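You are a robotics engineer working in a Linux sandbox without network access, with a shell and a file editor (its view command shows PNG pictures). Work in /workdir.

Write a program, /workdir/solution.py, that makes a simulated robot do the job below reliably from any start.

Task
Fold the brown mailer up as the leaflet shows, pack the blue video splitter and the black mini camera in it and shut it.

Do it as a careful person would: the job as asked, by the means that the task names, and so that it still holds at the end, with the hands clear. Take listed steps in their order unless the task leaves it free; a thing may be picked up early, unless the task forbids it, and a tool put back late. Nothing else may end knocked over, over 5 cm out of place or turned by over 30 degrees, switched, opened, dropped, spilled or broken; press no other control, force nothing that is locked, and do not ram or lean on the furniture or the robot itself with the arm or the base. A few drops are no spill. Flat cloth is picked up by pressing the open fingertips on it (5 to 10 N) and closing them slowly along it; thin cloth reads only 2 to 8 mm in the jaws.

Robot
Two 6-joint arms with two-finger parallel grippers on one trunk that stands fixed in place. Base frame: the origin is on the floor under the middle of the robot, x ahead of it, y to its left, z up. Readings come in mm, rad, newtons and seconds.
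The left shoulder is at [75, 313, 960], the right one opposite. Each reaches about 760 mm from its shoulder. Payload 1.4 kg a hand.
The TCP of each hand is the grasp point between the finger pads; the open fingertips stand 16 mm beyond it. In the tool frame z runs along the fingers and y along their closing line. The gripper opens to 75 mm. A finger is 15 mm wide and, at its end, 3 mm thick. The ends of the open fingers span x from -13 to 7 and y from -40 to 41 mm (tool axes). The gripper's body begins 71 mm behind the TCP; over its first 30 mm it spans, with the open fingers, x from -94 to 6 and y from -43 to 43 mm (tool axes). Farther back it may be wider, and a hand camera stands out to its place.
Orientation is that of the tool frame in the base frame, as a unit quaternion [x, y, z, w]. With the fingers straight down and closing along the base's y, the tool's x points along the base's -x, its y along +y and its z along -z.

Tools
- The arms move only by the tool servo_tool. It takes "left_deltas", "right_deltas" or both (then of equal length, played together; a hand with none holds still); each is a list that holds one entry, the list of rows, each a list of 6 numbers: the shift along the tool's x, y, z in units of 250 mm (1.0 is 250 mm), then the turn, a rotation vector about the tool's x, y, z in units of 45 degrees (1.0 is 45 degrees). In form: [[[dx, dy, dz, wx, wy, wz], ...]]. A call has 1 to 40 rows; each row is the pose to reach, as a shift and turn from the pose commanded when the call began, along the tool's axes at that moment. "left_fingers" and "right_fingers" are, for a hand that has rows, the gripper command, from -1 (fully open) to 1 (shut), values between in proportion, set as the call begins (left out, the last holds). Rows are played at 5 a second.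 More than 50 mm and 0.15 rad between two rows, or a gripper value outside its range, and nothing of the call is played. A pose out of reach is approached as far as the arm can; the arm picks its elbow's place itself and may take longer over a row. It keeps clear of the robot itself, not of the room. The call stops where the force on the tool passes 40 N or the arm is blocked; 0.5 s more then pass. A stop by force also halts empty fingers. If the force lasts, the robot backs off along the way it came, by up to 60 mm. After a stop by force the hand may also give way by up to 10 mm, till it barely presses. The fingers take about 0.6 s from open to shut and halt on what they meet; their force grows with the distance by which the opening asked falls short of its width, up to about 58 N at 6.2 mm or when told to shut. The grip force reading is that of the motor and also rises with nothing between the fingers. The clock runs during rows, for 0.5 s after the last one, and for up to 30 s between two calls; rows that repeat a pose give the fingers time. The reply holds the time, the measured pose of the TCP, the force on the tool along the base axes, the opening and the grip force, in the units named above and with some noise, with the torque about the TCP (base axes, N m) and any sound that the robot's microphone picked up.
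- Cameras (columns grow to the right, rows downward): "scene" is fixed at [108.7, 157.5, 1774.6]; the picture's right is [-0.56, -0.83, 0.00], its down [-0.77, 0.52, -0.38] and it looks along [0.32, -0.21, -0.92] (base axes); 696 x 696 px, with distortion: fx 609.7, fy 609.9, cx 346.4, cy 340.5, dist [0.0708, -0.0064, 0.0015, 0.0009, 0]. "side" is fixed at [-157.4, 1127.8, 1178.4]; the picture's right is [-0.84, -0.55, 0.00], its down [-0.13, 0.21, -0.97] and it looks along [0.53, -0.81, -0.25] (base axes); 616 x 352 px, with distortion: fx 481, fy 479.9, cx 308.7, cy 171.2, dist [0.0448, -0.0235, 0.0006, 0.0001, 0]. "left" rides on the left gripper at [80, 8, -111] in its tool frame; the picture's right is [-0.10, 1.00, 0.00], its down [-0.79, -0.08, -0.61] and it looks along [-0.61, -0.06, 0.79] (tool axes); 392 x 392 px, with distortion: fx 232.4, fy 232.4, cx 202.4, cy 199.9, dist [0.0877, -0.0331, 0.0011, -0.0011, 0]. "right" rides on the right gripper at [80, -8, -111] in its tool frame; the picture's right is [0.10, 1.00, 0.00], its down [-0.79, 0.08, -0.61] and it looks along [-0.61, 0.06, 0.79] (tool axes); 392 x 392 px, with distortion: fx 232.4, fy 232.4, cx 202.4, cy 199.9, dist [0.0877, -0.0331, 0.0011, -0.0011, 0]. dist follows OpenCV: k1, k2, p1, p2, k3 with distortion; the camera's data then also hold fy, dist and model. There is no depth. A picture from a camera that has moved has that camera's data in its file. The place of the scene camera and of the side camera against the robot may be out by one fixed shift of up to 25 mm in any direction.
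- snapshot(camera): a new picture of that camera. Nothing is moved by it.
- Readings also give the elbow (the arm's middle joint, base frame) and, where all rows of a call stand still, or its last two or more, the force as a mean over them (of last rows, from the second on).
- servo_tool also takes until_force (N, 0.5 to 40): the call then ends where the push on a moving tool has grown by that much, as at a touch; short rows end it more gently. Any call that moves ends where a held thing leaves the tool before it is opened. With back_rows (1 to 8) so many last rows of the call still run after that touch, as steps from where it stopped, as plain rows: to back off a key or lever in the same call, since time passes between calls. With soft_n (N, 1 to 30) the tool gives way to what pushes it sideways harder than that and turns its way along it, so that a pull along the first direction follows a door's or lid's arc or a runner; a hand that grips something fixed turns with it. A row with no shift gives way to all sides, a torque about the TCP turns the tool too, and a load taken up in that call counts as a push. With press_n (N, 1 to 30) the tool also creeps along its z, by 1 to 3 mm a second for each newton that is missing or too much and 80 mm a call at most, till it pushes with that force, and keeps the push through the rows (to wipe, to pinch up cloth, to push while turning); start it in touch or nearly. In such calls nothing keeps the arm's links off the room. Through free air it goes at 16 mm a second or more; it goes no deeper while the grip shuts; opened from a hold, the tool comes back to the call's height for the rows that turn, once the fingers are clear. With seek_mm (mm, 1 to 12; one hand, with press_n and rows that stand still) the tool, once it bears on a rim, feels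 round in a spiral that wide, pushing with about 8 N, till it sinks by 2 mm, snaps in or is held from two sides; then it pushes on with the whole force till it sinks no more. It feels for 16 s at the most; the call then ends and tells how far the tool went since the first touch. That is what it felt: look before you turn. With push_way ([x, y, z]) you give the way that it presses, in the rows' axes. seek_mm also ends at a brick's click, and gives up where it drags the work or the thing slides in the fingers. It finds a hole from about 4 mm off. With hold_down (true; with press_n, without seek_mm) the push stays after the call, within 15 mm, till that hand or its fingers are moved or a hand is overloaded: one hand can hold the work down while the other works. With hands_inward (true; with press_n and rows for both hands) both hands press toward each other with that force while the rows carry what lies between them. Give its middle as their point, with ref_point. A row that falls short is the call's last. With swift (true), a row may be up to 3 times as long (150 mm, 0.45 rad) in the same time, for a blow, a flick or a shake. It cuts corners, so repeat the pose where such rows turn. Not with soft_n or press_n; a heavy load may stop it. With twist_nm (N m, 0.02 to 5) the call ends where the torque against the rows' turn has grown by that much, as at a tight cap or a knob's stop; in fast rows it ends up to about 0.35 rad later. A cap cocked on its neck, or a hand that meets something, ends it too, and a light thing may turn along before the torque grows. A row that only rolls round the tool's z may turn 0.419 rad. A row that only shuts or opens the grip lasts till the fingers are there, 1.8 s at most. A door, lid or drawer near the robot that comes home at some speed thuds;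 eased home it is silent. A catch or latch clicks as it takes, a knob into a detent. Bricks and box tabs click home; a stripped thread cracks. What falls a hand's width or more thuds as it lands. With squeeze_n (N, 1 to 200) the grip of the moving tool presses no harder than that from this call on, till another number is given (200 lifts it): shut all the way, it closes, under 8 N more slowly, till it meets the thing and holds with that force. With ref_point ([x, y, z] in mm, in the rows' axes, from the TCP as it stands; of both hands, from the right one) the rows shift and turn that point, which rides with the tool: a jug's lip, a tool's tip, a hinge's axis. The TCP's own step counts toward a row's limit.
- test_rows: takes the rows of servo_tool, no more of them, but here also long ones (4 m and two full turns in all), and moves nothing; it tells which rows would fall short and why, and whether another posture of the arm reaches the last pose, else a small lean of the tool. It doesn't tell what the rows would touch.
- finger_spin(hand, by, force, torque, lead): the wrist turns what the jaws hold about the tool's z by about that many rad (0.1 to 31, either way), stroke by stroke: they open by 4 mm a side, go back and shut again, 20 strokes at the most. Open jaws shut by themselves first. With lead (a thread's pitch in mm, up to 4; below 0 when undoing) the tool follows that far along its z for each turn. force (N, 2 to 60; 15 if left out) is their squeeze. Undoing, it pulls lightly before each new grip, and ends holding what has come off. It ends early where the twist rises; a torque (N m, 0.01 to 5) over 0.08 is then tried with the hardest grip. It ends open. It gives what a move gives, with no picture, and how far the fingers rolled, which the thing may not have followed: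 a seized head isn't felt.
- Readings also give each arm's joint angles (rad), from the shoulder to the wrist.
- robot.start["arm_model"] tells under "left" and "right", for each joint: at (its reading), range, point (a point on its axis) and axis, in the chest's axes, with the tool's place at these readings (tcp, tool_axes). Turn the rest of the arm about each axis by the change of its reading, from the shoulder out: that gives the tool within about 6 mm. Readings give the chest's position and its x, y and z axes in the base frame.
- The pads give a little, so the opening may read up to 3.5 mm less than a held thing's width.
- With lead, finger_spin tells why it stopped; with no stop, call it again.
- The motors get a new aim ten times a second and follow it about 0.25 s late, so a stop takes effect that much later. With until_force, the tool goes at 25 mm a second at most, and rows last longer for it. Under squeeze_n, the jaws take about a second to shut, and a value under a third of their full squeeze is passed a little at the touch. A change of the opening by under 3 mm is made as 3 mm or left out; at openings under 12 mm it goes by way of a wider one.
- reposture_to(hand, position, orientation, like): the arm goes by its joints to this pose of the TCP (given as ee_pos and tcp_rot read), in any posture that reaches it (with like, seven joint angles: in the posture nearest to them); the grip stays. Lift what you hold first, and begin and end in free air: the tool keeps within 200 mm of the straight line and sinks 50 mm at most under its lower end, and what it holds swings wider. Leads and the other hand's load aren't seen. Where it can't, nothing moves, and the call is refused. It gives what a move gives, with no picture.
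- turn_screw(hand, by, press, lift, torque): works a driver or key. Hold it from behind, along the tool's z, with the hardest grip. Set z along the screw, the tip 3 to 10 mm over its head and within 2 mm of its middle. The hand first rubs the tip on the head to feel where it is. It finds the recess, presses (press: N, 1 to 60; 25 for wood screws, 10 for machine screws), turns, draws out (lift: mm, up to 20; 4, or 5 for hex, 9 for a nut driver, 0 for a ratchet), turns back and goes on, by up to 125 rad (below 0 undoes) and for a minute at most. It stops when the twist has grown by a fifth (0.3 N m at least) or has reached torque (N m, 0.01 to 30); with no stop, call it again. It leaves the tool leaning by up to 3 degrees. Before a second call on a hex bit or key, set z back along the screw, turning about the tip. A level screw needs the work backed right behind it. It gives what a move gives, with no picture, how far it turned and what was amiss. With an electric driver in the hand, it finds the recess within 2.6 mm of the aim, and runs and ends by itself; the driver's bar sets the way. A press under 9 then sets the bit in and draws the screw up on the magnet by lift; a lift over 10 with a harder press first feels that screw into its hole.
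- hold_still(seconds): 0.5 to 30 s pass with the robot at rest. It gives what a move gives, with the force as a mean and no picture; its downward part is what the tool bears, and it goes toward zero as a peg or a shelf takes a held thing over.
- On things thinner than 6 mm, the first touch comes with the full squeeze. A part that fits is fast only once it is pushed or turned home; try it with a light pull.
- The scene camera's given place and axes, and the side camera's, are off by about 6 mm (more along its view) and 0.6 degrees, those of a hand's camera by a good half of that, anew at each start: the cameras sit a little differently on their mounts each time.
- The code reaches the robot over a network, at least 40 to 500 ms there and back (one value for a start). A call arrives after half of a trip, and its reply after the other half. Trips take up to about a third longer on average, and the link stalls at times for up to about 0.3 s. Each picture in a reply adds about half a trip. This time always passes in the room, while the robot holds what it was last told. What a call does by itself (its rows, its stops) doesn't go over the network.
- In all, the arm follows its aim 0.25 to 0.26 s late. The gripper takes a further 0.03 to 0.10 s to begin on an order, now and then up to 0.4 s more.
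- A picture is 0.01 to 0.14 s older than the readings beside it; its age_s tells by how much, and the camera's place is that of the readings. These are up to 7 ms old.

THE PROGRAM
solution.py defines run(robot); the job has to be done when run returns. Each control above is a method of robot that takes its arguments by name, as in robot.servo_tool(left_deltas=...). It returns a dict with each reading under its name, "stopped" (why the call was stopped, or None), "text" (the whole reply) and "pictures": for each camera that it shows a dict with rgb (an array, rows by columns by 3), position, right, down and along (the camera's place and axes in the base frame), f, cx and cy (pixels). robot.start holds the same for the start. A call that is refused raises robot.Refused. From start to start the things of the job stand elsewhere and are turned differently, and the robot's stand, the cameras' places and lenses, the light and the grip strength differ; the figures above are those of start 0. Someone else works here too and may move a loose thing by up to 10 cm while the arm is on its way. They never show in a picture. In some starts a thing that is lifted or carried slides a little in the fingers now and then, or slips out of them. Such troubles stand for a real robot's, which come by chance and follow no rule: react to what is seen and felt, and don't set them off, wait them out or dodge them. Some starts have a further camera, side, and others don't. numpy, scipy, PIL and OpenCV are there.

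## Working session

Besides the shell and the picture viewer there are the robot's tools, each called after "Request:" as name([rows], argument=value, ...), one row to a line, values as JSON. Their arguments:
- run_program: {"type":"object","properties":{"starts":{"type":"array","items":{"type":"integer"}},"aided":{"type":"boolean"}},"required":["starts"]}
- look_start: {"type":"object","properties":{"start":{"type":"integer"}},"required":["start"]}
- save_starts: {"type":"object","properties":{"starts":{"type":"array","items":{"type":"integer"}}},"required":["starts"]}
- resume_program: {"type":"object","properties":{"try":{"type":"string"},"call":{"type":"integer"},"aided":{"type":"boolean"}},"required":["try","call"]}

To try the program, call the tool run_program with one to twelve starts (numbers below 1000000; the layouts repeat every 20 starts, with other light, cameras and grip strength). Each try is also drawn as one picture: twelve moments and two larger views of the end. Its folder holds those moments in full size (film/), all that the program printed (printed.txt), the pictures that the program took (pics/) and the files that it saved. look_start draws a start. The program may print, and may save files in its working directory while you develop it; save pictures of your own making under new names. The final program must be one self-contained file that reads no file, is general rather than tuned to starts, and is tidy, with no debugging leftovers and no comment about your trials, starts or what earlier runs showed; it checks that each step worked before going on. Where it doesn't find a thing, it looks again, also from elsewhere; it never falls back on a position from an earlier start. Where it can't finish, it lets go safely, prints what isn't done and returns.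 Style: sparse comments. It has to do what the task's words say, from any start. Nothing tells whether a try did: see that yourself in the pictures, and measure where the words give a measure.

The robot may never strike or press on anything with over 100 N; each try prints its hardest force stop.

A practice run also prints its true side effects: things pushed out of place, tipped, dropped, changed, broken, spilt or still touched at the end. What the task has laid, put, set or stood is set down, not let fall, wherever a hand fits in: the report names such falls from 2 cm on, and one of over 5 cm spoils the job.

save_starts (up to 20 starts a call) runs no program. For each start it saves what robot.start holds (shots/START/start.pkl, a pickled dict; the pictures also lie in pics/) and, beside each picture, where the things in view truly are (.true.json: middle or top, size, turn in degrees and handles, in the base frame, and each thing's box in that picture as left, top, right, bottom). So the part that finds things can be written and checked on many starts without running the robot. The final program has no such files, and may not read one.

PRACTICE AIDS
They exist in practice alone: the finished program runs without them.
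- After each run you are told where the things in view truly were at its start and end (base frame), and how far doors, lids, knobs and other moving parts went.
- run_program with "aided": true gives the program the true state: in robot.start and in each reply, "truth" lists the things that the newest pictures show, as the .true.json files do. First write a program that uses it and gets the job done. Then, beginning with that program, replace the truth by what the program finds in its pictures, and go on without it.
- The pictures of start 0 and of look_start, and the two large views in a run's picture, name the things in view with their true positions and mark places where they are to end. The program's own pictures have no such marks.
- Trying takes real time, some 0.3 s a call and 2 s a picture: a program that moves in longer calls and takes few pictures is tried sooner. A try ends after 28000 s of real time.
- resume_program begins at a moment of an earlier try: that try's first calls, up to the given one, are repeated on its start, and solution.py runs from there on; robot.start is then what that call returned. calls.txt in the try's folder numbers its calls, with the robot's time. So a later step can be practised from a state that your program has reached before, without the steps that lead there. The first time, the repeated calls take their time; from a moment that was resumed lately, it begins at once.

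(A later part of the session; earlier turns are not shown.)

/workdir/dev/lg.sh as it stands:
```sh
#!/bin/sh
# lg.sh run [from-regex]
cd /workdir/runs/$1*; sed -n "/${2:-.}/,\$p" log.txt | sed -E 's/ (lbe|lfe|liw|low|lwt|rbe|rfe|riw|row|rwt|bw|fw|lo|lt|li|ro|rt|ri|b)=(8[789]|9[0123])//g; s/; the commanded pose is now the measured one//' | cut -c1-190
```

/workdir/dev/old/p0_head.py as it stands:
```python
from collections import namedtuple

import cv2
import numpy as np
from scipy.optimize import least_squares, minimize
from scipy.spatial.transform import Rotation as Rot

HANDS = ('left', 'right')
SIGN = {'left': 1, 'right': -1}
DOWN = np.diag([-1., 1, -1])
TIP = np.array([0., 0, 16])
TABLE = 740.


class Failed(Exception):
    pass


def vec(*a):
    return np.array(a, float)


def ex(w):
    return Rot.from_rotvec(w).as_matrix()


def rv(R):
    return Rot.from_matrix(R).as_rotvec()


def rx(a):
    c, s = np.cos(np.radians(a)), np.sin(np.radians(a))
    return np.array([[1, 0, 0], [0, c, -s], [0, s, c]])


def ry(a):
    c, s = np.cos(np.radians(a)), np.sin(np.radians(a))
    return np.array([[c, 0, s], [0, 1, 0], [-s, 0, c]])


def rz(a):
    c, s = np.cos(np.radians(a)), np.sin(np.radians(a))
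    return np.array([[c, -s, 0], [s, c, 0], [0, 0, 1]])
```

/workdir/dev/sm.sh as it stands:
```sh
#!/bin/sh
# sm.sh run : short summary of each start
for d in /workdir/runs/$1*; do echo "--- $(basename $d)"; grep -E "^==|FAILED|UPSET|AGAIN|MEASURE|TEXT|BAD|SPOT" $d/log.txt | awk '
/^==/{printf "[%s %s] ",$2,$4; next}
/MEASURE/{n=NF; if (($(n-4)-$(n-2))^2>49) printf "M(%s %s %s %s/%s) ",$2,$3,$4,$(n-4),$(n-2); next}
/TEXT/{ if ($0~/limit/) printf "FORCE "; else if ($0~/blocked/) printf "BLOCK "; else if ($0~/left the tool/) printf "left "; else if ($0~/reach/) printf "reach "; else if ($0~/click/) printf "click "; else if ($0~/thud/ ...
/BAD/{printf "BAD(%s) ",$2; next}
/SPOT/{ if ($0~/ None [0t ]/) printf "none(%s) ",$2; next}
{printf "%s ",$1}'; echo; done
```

```bash
cd /workdir/dev; sh sm.sh 032 | sed -E 's/\[(survey|clearC|earR|earL|square|front|fears) [0-9]+\] //g'; sh lg.sh 032_start219 "== tuckw" | cut -c1-170
```

```text
--- 032_start200
AGAIN [clearS 25] AGAIN FORCE UPSET AGAIN AGAIN [hold 141] [sides 163] M(left left outer 25/nan) click M(right right outer 24/nan) left [end 199] 
--- 032_start201
AGAIN [clearS 25] [hold 116] [sides 141] M(left left outer 25/nan) FAILED [fail 170] UPSET [end 175] 
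--- 032_start202
[clearS 13] AGAIN FORCE UPSET AGAIN [hold 122] [sides 144] M(left left outer 24/nan) click M(right right outer 23/nan) click [splitter 188] none(scene) [camera 203] none(scene) [wings 218] FORCE UPSET FORCE UPSET FORCE FAILED [fail 227] UPSET FORCE [end 229] 
--- 032_start204
AGAIN [clearS 25] [hold 123] [sides 145] M(left left outer 25/nan) click M(right right outer 23/nan) click [splitter 189] none(scene) AGAIN none(scene) [camera 217] none(scene) AGAIN none(scene) [wings 242] [flap 259] [tuckw 272] [shut 284] BAD(left) BAD(left) BAD(scene) BAD(scene) BAD(scene) M(scene lid 44 44/4) M(left lid 44 44/4) M(scene lid 33 33/14) FAILED [fail 299] UPSET [end 304] 
--- 032_start206
AGAIN [clearS 25] AGAIN [hold 128] [sides 150] M(left left outer 26/nan) FORCE UPSET BAD(left) M(left left outer 54/90) click M(right right outer 24/nan) click [splitter 206] none(scene) [camera 221] none(scene) [wings 236] [flap 253] [tuckw 266] [shut 278] BAD(left) BAD(left) M(scene lid 85 85/5) M(left lid 85 85/5) M(scene lid 87 87/nan) [end 293] 
--- 032_start207
[clearS 13] reach UPSET AGAIN reach UPSET AGAIN reach UPSET AGAIN reach UPSET AGAIN reach UPSET AGAIN reach UPSET AGAIN reach FAILED [fail 51] UPSET [end 56] 
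--- 032_start209
AGAIN [clearS 25] [hold 116] [sides 138] M(left left outer 25/nan) click M(right right outer 24/nan) FORCE UPSET BAD(right) M(right right outer 51/90) FAILED [fail 203] UPSET [end 208] 
--- 032_start211
none(left) AGAIN AGAIN [clearS 30] AGAIN [hold 133] [sides 155] M(left left outer 26/nan) FAILED [fail 184] UPSET [end 189] 
--- 032_start213
AGAIN [clearS 25] [hold 116] [sides 138] M(left left outer 25/nan) FAILED [fail 167] UPSET [end 172] 
--- 032_start214
AGAIN [clearS 25] FORCE UPSET AGAIN FORCE UPSET AGAIN [hold 124] [sides 146] M(left left outer 24/nan) click M(right right outer 24/nan) click [splitter 190] none(scene) [camera 205] none(scene) [wings 220] [flap 237] [tuckw 250] M(left left wing 71/80) [shut 262] BAD(left) BAD(left) M(scene lid 92 92/-2) M(left lid 92 92/-2) M(scene lid 35 35/8) FAILED [fail 277] UPSET [end 282] 
--- 032_start217
AGAIN [clearS 25] AGAIN [hold 128] [sides 150] M(left left outer 25/nan) click M(right right outer 24/nan) click [splitter 195] none(scene) [camera 210] none(scene) none(left) AGAIN none(scene) none(left) AGAIN none(scene) none(left) AGAIN none(scene) none(left) AGAIN none(scene) none(left) AGAIN none(scene) none(left) AGAIN none(scene) none(left) FAILED [fail 250] UPSET [end 255] 
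--- 032_start219
[clearS 13] AGAIN M(left back 56 56/46) [hold 116] [sides 138] M(left left outer 25/nan) click M(right right outer 24/nan) click [splitter 188] none(scene) [camera 203] none(scene) [wings 218] [flap 235] [tuckw 248] [shut 260] BAD(left) BAD(left) BAD(scene) M(scene lid 80 80/4) M(left lid 80 80/4) M(scene lid 85 85/13) [end 275] 
== tuckw call 248 wall 1023
tuck_wings:4 #249 439s L -122,59,215 e-1,0,-1 F-1,-5,-1 w68/0 l=-3 llw=51 lwt=78 rlw=52 tf=52 @404,64,-85
tuck_wings:4 #250 442s R 123,58,216 e1,-0,-0 F2,-7,-2 w68/0 l=-3 liw=101 llw=51 lwt=78 rlw=52 tf=52 @404,64,-85
tuck_wings:5 #251 444s L -123,57,166 e-1,-2,0 F-0,-2,1 w68/0 | R 122,58,161 e1,-0,-5 F-2,2,2 w68/0 l=-3 liw=101 llw=51 lwt=78 rlw=52 tf=52 @404,64,-85
tuck_wings:7 #252 446s L -88,57,163 e3,-1,0 F-2,-3,0 w68/0 | R 88,59,163 e-3,1,-0 F2,-4,-1 w68/0 l=-4 liw=101 llw=74 lwt=78 rlw=74 tf=52 @404,64,-85
tuck_wings:7 #253 447s L -68,53,154 e7,-4,-3 F-3,1,2 w68/1 | R 69,55,157 e-6,-1,-1 F2,0,2 w68/0 l=-2 liw=101 llw=105 lwt=78 rlw=106 tf=52 @404,64,-85
tuck_wings:9 #254 449s L -68,21,139 e5,-6,-2 F-2,3,0 w68/1 | R 67,19,137 e-6,-8,-5 F1,3,0 w68/0 l=15 liw=101 llw=102 lwt=78 rlw=104 tf=52 @402,64,-84
tuck_wings:9 #255 451s L -67,3,129 e5,-4,-1 F0,3,1 w68/1 | R 68,1,127 e-5,-6,-3 F0,3,1 w68/0 l=27 liw=101 llw=104 lwt=78 rlw=104 tf=52 @394,63,-84
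tuck_wings:9 #256 452s L -67,-14,112 e5,1,1 F0,0,3 w68/0 | R 68,-15,111 e-3,-1,-0 F0,3,-0 w68/0 l=43 liw=101 llw=104 lwt=78 rlw=103 tf=52 @392,63,-84 tilt 1
tuck_wings:11 #257 454s L -130,-4,187 e0,0,1 F1,1,-2 w68/0 | R 131,-6,185 e1,-1,-1 F-1,-0,-3 w68/0 l=19 liw=101 llw=81 lwt=78 rlw=80 tf=52 @385,63,-84
  see scene OK 388 401 pose 384.7,56.5,-84.6 moved -17.4,0.1,0.9 f=92 l=23 f=52 lw=80 lt=85 li=95 rw=80
  see left OK 145 160 pose 385.5,55.7,-85.1 moved 0.8,-0.8,-0.5 f=92 l=21 f=51 lw=79 lt=85 li=95 rw=80
  see left OK 136 152 pose 385.7,55.7,-85.1 moved 0.2,0.1,-0.0 f=92 l=21 f=50 lw=79 lt=84 li=95 rw=80
  MEASURE left left wing 79 true 81 lead 9.1
  see right OK 149 170 pose 385.0,56.0,-85.2 moved -0.7,0.2,-0.1 f=92 l=21 f=51 lw=79 lt=84 li=95 rw=79
  see right OK 149 172 pose 384.7,55.8,-85.3 moved -0.2,-0.1,-0.0 f=92 l=20 f=51 lw=79 lt=84 li=95 rw=79
  MEASURE right right wing 79 true 80 lead 10.5
== shut call 260 wall 1048
tuck_flap:4 #261 460s L -1,4,215 e-1,0,-0 F-3,-3,-1 w52/0 | R 230,-41,149 e-0,-1,-1 F1,-0,0 w68/0 l=19 liw=101 llw=81 lwt=78 rlw=80 tf=52 @385,63,-84
tuck_flap:7 #262 463s L 0,-1,157 e0,3,4 F2,4,3 w52/0 l=20 liw=101 llw=81 lwt=78 rlw=80 tf=102 @385,63,-84
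tuck_flap:7 #263 465s L 2,2,134 e2,14,10 F-0,1,7 w52/2 l=22 liw=96 llw=82 lwt=85 rlw=81 tf=122 @385,63,-84
tuck_flap:7 #264 466s L 4,5,123 e4,19,12 F-0,1,7 w53/4 l=24 llw=84 lwt=86 rlw=82 tf=128 @385,63,-84
tuck_flap:7 #265 467s L 5,8,114 e5,26,15 F-1,3,8 w53/4 l=24 llw=84 lwt=86 rlw=82 tf=129 @385,63,-84
tuck_flap:7 #266 468s L 7,5,105 e7,27,15 F-0,2,7 w53/4 l=24 llw=84 lwt=86 rlw=82 tf=130 @378,61,-83
tuck_flap:7 #267 470s L 7,5,101 e7,36,18 F-2,1,7 w53/4 l=23 llw=84 lwt=86 rlw=82 tf=131 @378,61,-83
tuck_flap:7 #268 471s L 7,9,98 e7,46,23 F-2,-1,14 w53/4 l=20 llw=81 lwt=86 rlw=80 tf=134 @377,61,-83
tuck_flap:9 #269 472s L -2,-41,139 e-2,-0,-5 F2,3,-2 w53/5 l=4 liw=94 llw=59 lwt=86 rlw=59 tf=124 @301,59,-84 tilt 6
  see left BAD 48 161 pose 384.7,55.8,-85.3 moved 0.0,0.0,0.0 f=92 l=89 f=90 lw=89 lt=84 li=95 rw=89
  see left BAD 49 283 pose 384.7,55.8,-85.3 moved 0.0,0.0,0.0 f=92 l=35 f=90 lw=89 lt=84 li=95 rw=89
  see scene OK 225 355 pose 300.5,51.9,-84.5 moved -84.2,-4.0,0.8 f=91 l=37 f=92 lw=89 lt=84 li=95 rw=89
  see scene OK 221 362 pose 299.6,52.8,-83.8 moved -1.0,0.9,0.7 f=90 l=37 f=92 lw=89 lo=86 lt=84 li=95 rw=89
  see scene BAD 182 309 pose 299.6,52.8,-83.8 moved 0.0,0.0,0.0 f=90 l=80 f=92 lw=89 lo=86 lt=84 li=95 rw=89
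  MEASURE scene lid 80 true 4 lead 26.3
  MEASURE left lid 80 true 4 lead 26.3
route:10 #273 479s L -427,-56,243 e-1,-2,-2 F2,0,-2 w75/0 l=13 rlw=58 tf=77 @322,84,-86
route:10 #274 484s R 507,-157,244 e-2,-1,-1 F-1,-1,-1 w75/0 l=13 liw=94 llw=59 lwt=86 tf=77 @322,84,-86
  see scene OK 263 301 pose 321.8,74.9,-85.9 moved 22.2,22.2,-2.1 f=90 l=83 f=92 lw=90 lt=83 li=95 rw=89
  see scene OK 266 316 pose 322.9,75.3,-85.8 moved 1.1,0.3,0.0 f=90 l=85 f=92 lw=90 lt=83 li=94 rw=89
  MEASURE scene lid 85 true 13 lead 27.2
== end call 275 wall 1149
```

```bash
cd /workdir/dev && ls -d ../runs/02[5-8]*; for r in 027_start13 028_start13; do grep -E "^tuck_flap|^cage|^press" ../runs/$r/log.txt | sed -E 's/ (lbe|lfe|liw|low|lwt|rbe|rfe|riw|row|rwt|bw|fw)=[0-9]+//g' | cut -c1-150; echo; done; for s in 204 206 214; do grep -E "^tuck_flap" ../runs/032_start$s/log.txt | sed -E 's/ (lbe|lfe|liw|low|lwt|rbe|rfe|riw|row|rwt|bw|fw)=[0-9]+//g; s/\| R [^w]*w68.0//' | cut -c1-150| head -5; echo; done
```

```text
../runs/025_start13
../runs/026_start13
../runs/027_start13
../runs/028_start13
tuck_flap:4 #232 507s L 1,0,218 e1,-5,-7 F-2,-2,-1 w52/0 | R 231,-43,149 e1,-3,-1 F0,-1,1 w68/0 l=20 llw=80 rlw=80 tf=51 @364,-13,-83
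tuck_flap:7 #233 510s L 2,-12,154 e2,-5,-1 F5,4,6 w52/2 l=25 llw=84 rlw=82 tf=97 @364,-13,-83
tuck_flap:7 #234 512s L -8,-44,96 e-8,-27,-21 F0,-1,3 w52/0 l=71 llw=89 rlw=89 tf=58 @365,-12,-84
tuck_flap:7 #235 514s L -9,-42,85 e-9,-25,-21 F1,-1,5 w52/0 l=78 llw=89 rlw=89 tf=56 @366,-12,-84
tuck_flap:7 #236 515s L -9,-40,79 e-9,-21,-20 F-1,-1,4 w52/0 l=82 llw=89 rlw=89 tf=54 @366,-12,-84
tuck_flap:7 #237 517s L -9,-42,73 e-9,-11,-10 F-3,-4,6 w52/0 l=86 llw=89 rlw=89 tf=48 @366,-12,-84
tuck_flap:7 #238 519s L -9,-42,75 e-9,-5,1 F-3,-3,12 w52/0 l=87 llw=89 rlw=89 tf=44 @366,-12,-84
tuck_flap:9 #239 521s L -2,-45,139 e-2,-4,-6 F-2,-0,-2 w52/0 l=62 llw=89 rlw=89 tf=44 @366,-12,-84
press_lid:3 #240 525s L -0,-46,74 e-0,-10,4 F1,-2,18 w0/44 l=87 llw=89 rlw=89 tf=35 @366,-12,-84
press_lid:4 #241 527s L -0,-41,153 e-0,-5,-6 F-1,-1,-2 w0/45 l=64 llw=89 rlw=89 tf=42 @366,-12,-84

tuck_flap:4 #235 509s L 0,1,219 e0,-4,-6 F-4,-3,-2 w52/0 | R 231,-43,149 e1,-3,-1 F-0,0,0 w68/0 l=20 llw=80 rlw=80 tf=51 @364,-13,-83
tuck_flap:7 #236 513s L 0,-6,155 e0,-3,1 F3,2,4 w52/0 l=23 llw=83 rlw=82 tf=100 @364,-13,-83
tuck_flap:7 #237 516s L -0,-14,120 e-0,-2,-4 F-1,0,5 w52/2 l=40 llw=88 rlw=88 tf=115 @364,-13,-83
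tuck_flap:7 #238 517s L -1,-18,112 e-1,-3,0 F-0,-2,8 w52/3 l=46 llw=88 rlw=88 tf=114 @364,-13,-83
tuck_flap:7 #239 519s L -1,-24,100 e-1,-6,0 F-0,-2,8 w52/3 l=58 llw=88 rlw=88 tf=109 @364,-13,-83
tuck_flap:7 #240 521s L -1,-29,87 e0,0,0 F-0,1,0 w52/0 l=74 llw=89 rlw=88 tf=102 @364,-13,-83
tuck_flap:7 #241 522s L -1,-33,78 e-1,-2,-6 F-2,-3,4 w52/1 l=82 llw=89 rlw=88 tf=97 @364,-13,-83
tuck_flap:7 #242 523s L -2,-34,71 e-2,3,-4 F-1,-2,7 w52/0 l=91 llw=89 rlw=88 tf=88 @364,-13,-83
tuck_flap:9 #243 525s L -2,-43,142 e-2,-2,-3 F0,-1,-3 w52/0 l=91 llw=89 rlw=88 tf=88 @364,-13,-83
press_lid:3 #244 529s L -7,-43,68 e-7,-7,-3 F-0,0,16 w0/44 l=91 llw=89 rlw=88 tf=88 @364,-13,-83
press_lid:4 #245 532s L 1,-38,157 e1,-2,-2 F0,1,-2 w0/44 l=91 llw=89 rlw=88 tf=88 @364,-13,-83

tuck_flap:4 #285 485s L -1,8,216 e-1,-1,-2 F-2,-2,-1 w52/0  l=19 llw=80 rlw=80 tf=47 @359,57,-85
tuck_flap:7 #286 487s L 0,1,158 e0,-1,3 F1,1,4 w52/0 l=23 llw=82 rlw=81 tf=99 @359,57,-85
tuck_flap:7 #287 489s L 3,3,134 e3,15,10 F-0,2,7 w52/2 l=23 llw=83 rlw=82 tf=122 @359,57,-85
tuck_flap:7 #288 490s L 4,7,123 e4,21,12 F-0,2,6 w52/4 l=23 llw=83 rlw=82 tf=128 @358,57,-85
tuck_flap:7 #289 492s L 6,9,115 e6,27,16 F-1,2,7 w52/4 l=23 llw=82 rlw=82 tf=129 @358,57,-85

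tuck_flap:4 #279 535s L 3,6,216 e3,2,0 F-2,-2,-2 w52/0  l=19 llw=80 rlw=80 tf=54 @381,22,-87
tuck_flap:7 #280 538s L 0,0,158 e0,4,5 F1,2,4 w52/0 l=21 llw=82 rlw=81 tf=98 @381,22,-87
tuck_flap:7 #281 540s L 2,5,136 e2,17,12 F-0,2,7 w52/2 l=22 llw=83 rlw=81 tf=121 @381,22,-87
tuck_flap:7 #282 541s L 3,7,126 e3,21,14 F-0,2,6 w52/4 l=24 llw=84 rlw=82 tf=126 @381,22,-87
tuck_flap:7 #283 543s L 5,10,117 e5,27,18 F-1,3,7 w53/4 l=24 llw=84 rlw=82 tf=128 @381,22,-87

tuck_flap:4 #263 532s L 0,7,212 e0,-0,-5 F-2,-2,-1 w52/0  l=19 llw=80 rlw=79 tf=51 @369,101,-85
tuck_flap:7 #264 535s L 1,1,157 e1,0,3 F1,2,4 w52/0 l=23 llw=82 rlw=81 tf=100 @369,101,-85
tuck_flap:7 #265 537s L 3,2,131 e3,14,7 F1,2,6 w52/2 l=25 llw=84 rlw=82 tf=123 @369,101,-85
tuck_flap:7 #266 538s L 5,5,122 e5,19,11 F-1,2,7 w52/4 l=25 llw=84 rlw=82 tf=128 @369,101,-85
tuck_flap:7 #267 540s L 6,8,114 e6,26,14 F-0,3,7 w53/4 l=25 llw=84 rlw=82 tf=129 @368,101,-85
```

```bash
cd /workdir/dev; wc -l p*.py dbg.py m8.py; cat p0_head.py p1_arm.py
```

```text
   52 p0_head.py
  202 p1_arm.py
  298 p2_eye.py
  160 p3_base.py
  173 p3_job.py
  173 p3_old.py
  279 p4_fold.py
  223 p5_pack.py
  115 p6_lid.py
   45 p7_job.py
   81 dbg.py
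   63 m8.py
 1864 total
import re
from collections import namedtuple
from contextlib import suppress
from itertools import product

import cv2
import numpy as np
from scipy.optimize import least_squares, minimize
from scipy.spatial.transform import Rotation as Rot

HANDS = ('left', 'right')
SIGN = {'left': 1, 'right': -1}
DOWN = np.diag([-1., 1, -1])
TIP = np.array([0., 0, 16])
TABLE = 740.


class Failed(Exception):
    """The job cannot be finished."""


class Upset(Exception):
    """A step has to begin anew."""


def vec(*a):
    return np.array(a, float)


def ex(w):
    return Rot.from_rotvec(w).as_matrix()


def rv(R):
    return Rot.from_matrix(R).as_rotvec()


def rx(a):
    c, s = np.cos(np.radians(a)), np.sin(np.radians(a))
    return np.array([[1, 0, 0], [0, c, -s], [0, s, c]])


def ry(a):
    c, s = np.cos(np.radians(a)), np.sin(np.radians(a))
    return np.array([[c, 0, s], [0, 1, 0], [-s, 0, c]])


def rz(a):
    c, s = np.cos(np.radians(a)), np.sin(np.radians(a))
    return np.array([[c, -s, 0], [s, c, 0], [0, 0, 1]])


# ---------------------------------------------------------------- arms

LOW = vec(-2.583, -1.536, 0.035, -1.536, 0.035, -2.059)
HIGH = vec(3.019, 2.059, 3.054, 1.536, 3.107, 2.059)
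STIFF = vec(80, 80, 80, 10, 10, 10) * 1000           # N mm per rad
DEAD = np.radians([.25, .72, .48, .4, .3, .33])      # joint friction, as an angle
WRIST = vec(-44, 0, -166.3)


def fk(hand, q):
    """Fingertip, orientation, joint points and joint axes."""
    s, d = SIGN[hand], np.degrees(q)
    foot = vec(60, 300 * s, 960)
    R = rz(-s * d[0])
    across, shoulder = R[:, 1], foot + R @ (20, 0, 0)
    R = R @ ry(d[1])
    elbow = shoulder + R @ (0, 0, 264)
    R = R @ ry(d[2] - 90)
    knuckle = elbow + R @ (245, 0, 60)
    R = R @ ry(d[3] - 90)
    wrist, fifth = knuckle + R @ (0, 0, -74), s * R[:, 0]
    R = R @ rx(s * (d[4] - 90)) @ rz(s * d[5])
    axes = np.array([(0, 0, -s), across, across, across, fifth, s * R[:, 2]])
    R = R @ DOWN
    return wrist + R @ (TIP - WRIST), R, np.array([foot, shoulder, elbow, knuckle, wrist, wrist]), axes


def ik(hand, tip, R):
    """Joint angles and how far they stay from their ends (rad)."""
    s = SIGN[hand]
    w = tip + R @ (WRIST - TIP) - (60, 300 * s, 960)
    azimuth = np.arctan2(w[1], w[0])
    M = rz(-np.degrees(azimuth)) @ R @ DOWN
    pitch, yaw, roll = np.arctan2(M[0, 2], M[2, 2]), -np.arcsin(np.clip(M[1, 2], -1, 1)), np.arctan2(M[1, 0], M[1, 1])
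    x, z = np.hypot(w[0], w[1]) - 20 + 74 * np.sin(pitch), w[2] + 74 * np.cos(pitch)
    fore = np.hypot(245, 60)
    c = (x * x + z * z - 264 ** 2 - fore ** 2) / (2 * 264 * fore)
    bend = np.arccos(np.clip(c, -1, 1))
    q2 = np.arctan2(x, z) - np.arctan2(fore * np.sin(bend), 264 + fore * np.cos(bend))
    q3 = bend + np.arctan2(60, 245)
    q = vec(-s * azimuth, q2, q3, pitch + np.pi - q2 - q3, np.pi / 2 + s * yaw, s * roll)
    return q, min((q - LOW).min(), (HIGH - q).min(), (1 - c) * 5)


def jacobian(hand, q):
    tip, _, points, axes = fk(hand, q)
    return np.c_[np.cross(axes, tip - points), axes].T


def between(a, b, share):
    return a[0] + (b[0] - a[0]) * share, a[1] @ ex(rv(a[1].T @ b[1]) * share)


class Arm:
    """One arm: turns wanted fingertip poses and pushes into commands for its soft joints."""

    def __init__(self, hand, reply):
        self.hand, self.offset, self.slack = hand, np.zeros(6), np.zeros(3)
        self.read(reply)
        self.halt()
        self.lose(0, 0)

    def pose(self, q):
        tip, R = fk(self.hand, q + self.offset)[:2]
        return tip + self.slack, R

    def read(self, reply):
        R = Rot.from_quat(reply[self.hand + '_tcp_rot']).as_matrix()
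        self.q = ik(self.hand, np.array(reply[self.hand + '_ee_pos']) + R @ TIP, R)[0]
        self.tip, self.R = self.pose(self.q)
        self.force = np.array(reply[self.hand + '_ft_force'], float)
        self.width, self.grip = reply[self.hand + '_gripper_width'], reply[self.hand + '_grasp_force']

    def halt(self):
        self.aim, self.q_aim, self.drag = (self.tip, self.R, np.zeros(6)), self.q, np.zeros(6)

    def lever(self):
        """How a shift and turn of the base frame moves the tool."""
        return np.block([[np.eye(3), np.cross(np.eye(3), self.tip).T], [np.zeros((3, 3)), np.eye(3)]])

    def spread(self, shift, turn):
        back = np.linalg.inv(self.lever())
        return back @ np.diag(np.repeat((shift, turn), 3) ** 2) @ back.T

    def lose(self, shift, turn, sent=None):
        """The command has jumped to about this pose, or else the measured one."""
        self.sent, self.doubt = sent or fk(self.hand, self.q)[:2], self.spread(shift, turn)

    def anchor(self):
        """Hanging free, the arm shows where its command truly is."""
        if not self.aim[2].any():
            (p, R), (p0, R0), H = fk(self.hand, self.q)[:2], fk(self.hand, self.q_aim)[:2], self.lever()
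            if np.linalg.norm(p - p0) > 18:
                self.doubt = self.doubt + self.spread(20, .06)
            gain = self.doubt @ H.T @ np.linalg.inv(H @ self.doubt @ H.T + np.diag(np.repeat((2.2, .008), 3) ** 2))
            shift, turn = np.split(gain @ np.r_[p - p0, rv(R @ R0.T)], 2)
            self.doubt = self.doubt - gain @ H @ self.doubt
            self.sent = ex(turn) @ (self.sent[0] - p) + p + shift + np.cross(turn, p), ex(turn) @ self.sent[1]

    def correct(self, error):
        self.offset, self.slack = np.radians(error[:6]), error[6:9].copy()
        self.tip, self.R = self.pose(self.q)
        self.aim = (*self.pose(self.q_aim), self.aim[2])

    def plan(self, way, step, turn):
        """Wanted (tip, R, push) for every row."""
        rows, (p0, R0, f0) = [], self.aim
        for p, R, f, *own in way:
            w, f = rv(R0.T @ R), np.r_[f, 0, 0, 0][:6]
            n = max(np.linalg.norm(p - p0) / (own[0] if own else step), np.linalg.norm(w) / turn,
                    np.linalg.norm((f - f0)[:3]) / 5, 1)
            n = int(np.ceil(n - 1e-3))
            rows += [(p0 + (p - p0) * k / n, R0 @ ex(w * k / n), f0 + (f - f0) * k / n) for k in range(1, n + 1)]
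            p0, R0, f0 = p, R, f
        return rows

    def command(self, row):
        q = ik(self.hand, row[0] - self.slack, row[1])[0] - self.offset
        self.drag = np.clip(self.drag + (q - self.q_aim) / np.radians(.15), -1, 1)
        self.aim, self.q_aim = row, q
        q = q + DEAD * self.drag + jacobian(self.hand, q).T @ row[2] / STIFF
        return fk(self.hand, np.clip(q, LOW + .02, HIGH - .02))[:2]

    def delta(self, pose, since):
        (p, R), (p0, R0) = pose, since
        return np.r_[R0.T @ (p - R @ TIP - p0 + R0 @ TIP) / 250, rv(R0.T @ R) / (np.pi / 4)]


class Body:
    def __init__(self, robot):
        self.robot, self.reply = robot, robot.start
        self.arm = {h: Arm(h, robot.start) for h in HANDS}
        self.clicks, self.slackened = 0, []

    def take(self, reply):
        self.reply = reply
        for arm in self.arm.values():
            arm.read(reply)

    def move(self, ways, jaws=None, step=42, turn=.12, rest=0, **options):
        """Plays ways of (tip, R, push) for one hand or both."""
        while self.slackened:
            arm = self.arm[self.slackened.pop()]
            held, arm.aim = arm.aim, (*arm.aim[:2], np.zeros(6))
            if held[2].any():
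                self.move({arm.hand: [held]})
        ways = {**{h: [self.arm[h].aim] for h in jaws or {}}, **ways}
        rows = {h: self.arm[h].plan(way, step, turn) for h, way in ways.items()}
        rows = {h: [self.arm[h].aim] + r + r[-1:] * (max(map(len, rows.values())) + rest - len(r)) for h, r in rows.items()}
        played = [(0, {h: self.arm[h].sent for h in rows})]
        for k in range(1, max(map(len, rows.values()))):
            last, now = played[-1][1], {h: self.arm[h].command(rows[h][k]) for h in rows}
            d = np.array([self.arm[h].delta(now[h], last[h]) for h in rows])
            n = int(max(np.linalg.norm(d[:, :3], axis=1).max() / .19, np.linalg.norm(d[:, 3:], axis=1).max() / .18)) + 1
            played += [(k, {h: between(last[h], now[h], j / n) for h in rows}) for j in range(1, n + 1)]
        for first in range(0, len(played) - 1, 40):
            part, args = played[first:first + 41], dict(options)
            for h in rows:
                arm = self.arm[h]
                args[h + '_deltas'] = [[arm.delta(row[h], arm.sent).tolist() for _, row in part[1:]]]
                if jaws and h in jaws:
                    args[h + '_fingers'] = float(np.clip(1 - jaws[h] / 37.5, -1, 1))
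                arm.sent = part[-1][1][h]
            self.take(self.robot.servo_tool(**args))
            text = self.reply['text']
            self.clicks += text.count('click')
            if self.reply['stopped']:
                self.slackened = [h for h in HANDS if h not in rows]
                for h, arm in self.arm.items():
                    arm.lose(4, .015)
                    if h in rows:
                        arm.halt()
                row = re.search(r'stopped in row (\d+).*left the tool', text)
                if not row:
                    raise Upset
                k = part[min(int(row[1]), len(part) - 1)][0]
                return self.move({h: r[min(k, len(r) - 1 - rest):len(r) - rest] for h, r in rows.items()},
                                 jaws, step, turn, rest, **options)
            barred = re.search(r'(\w+) hand out of reach.*row (\d+): the arm would meet.*short by ([\d.]+) mm', text)
            if barred:
                return self.give_up(rows, *part[min(int(barred[2]), len(part) - 1) - 1:][:2], barred[1], float(barred[3]))
            for h in rows:
                arm = self.arm[h]
                if h + ' hand out of reach' in text:
                    arm.lose(8, .04, arm.sent if np.linalg.norm(arm.sent[0] - arm.tip) < 25 or arm.aim[2].any() else None)

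    def give_up(self, rows, reached, barred, hand, short):
        """The robot ended the call between these two rows, to keep clear of itself."""
        share = np.clip(1 - short / (np.linalg.norm(barred[1][hand][0] - reached[1][hand][0]) + .1), 0, 1)
        for h, way in rows.items():
            self.arm[h].command(way[min(reached[0], barred[0] - 1)])
            self.arm[h].lose(4, .02, between(reached[1][h], barred[1][h], share))
        if any(np.linalg.norm(way[-1][0] - self.arm[h].aim[0]) > 12 for h, way in rows.items()):
            raise Upset

    def wait(self, seconds):
        self.take(self.robot.hold_still(seconds=seconds))

    def look(self, camera):
        return self.robot.snapshot(camera=camera)['pictures'][camera]
```

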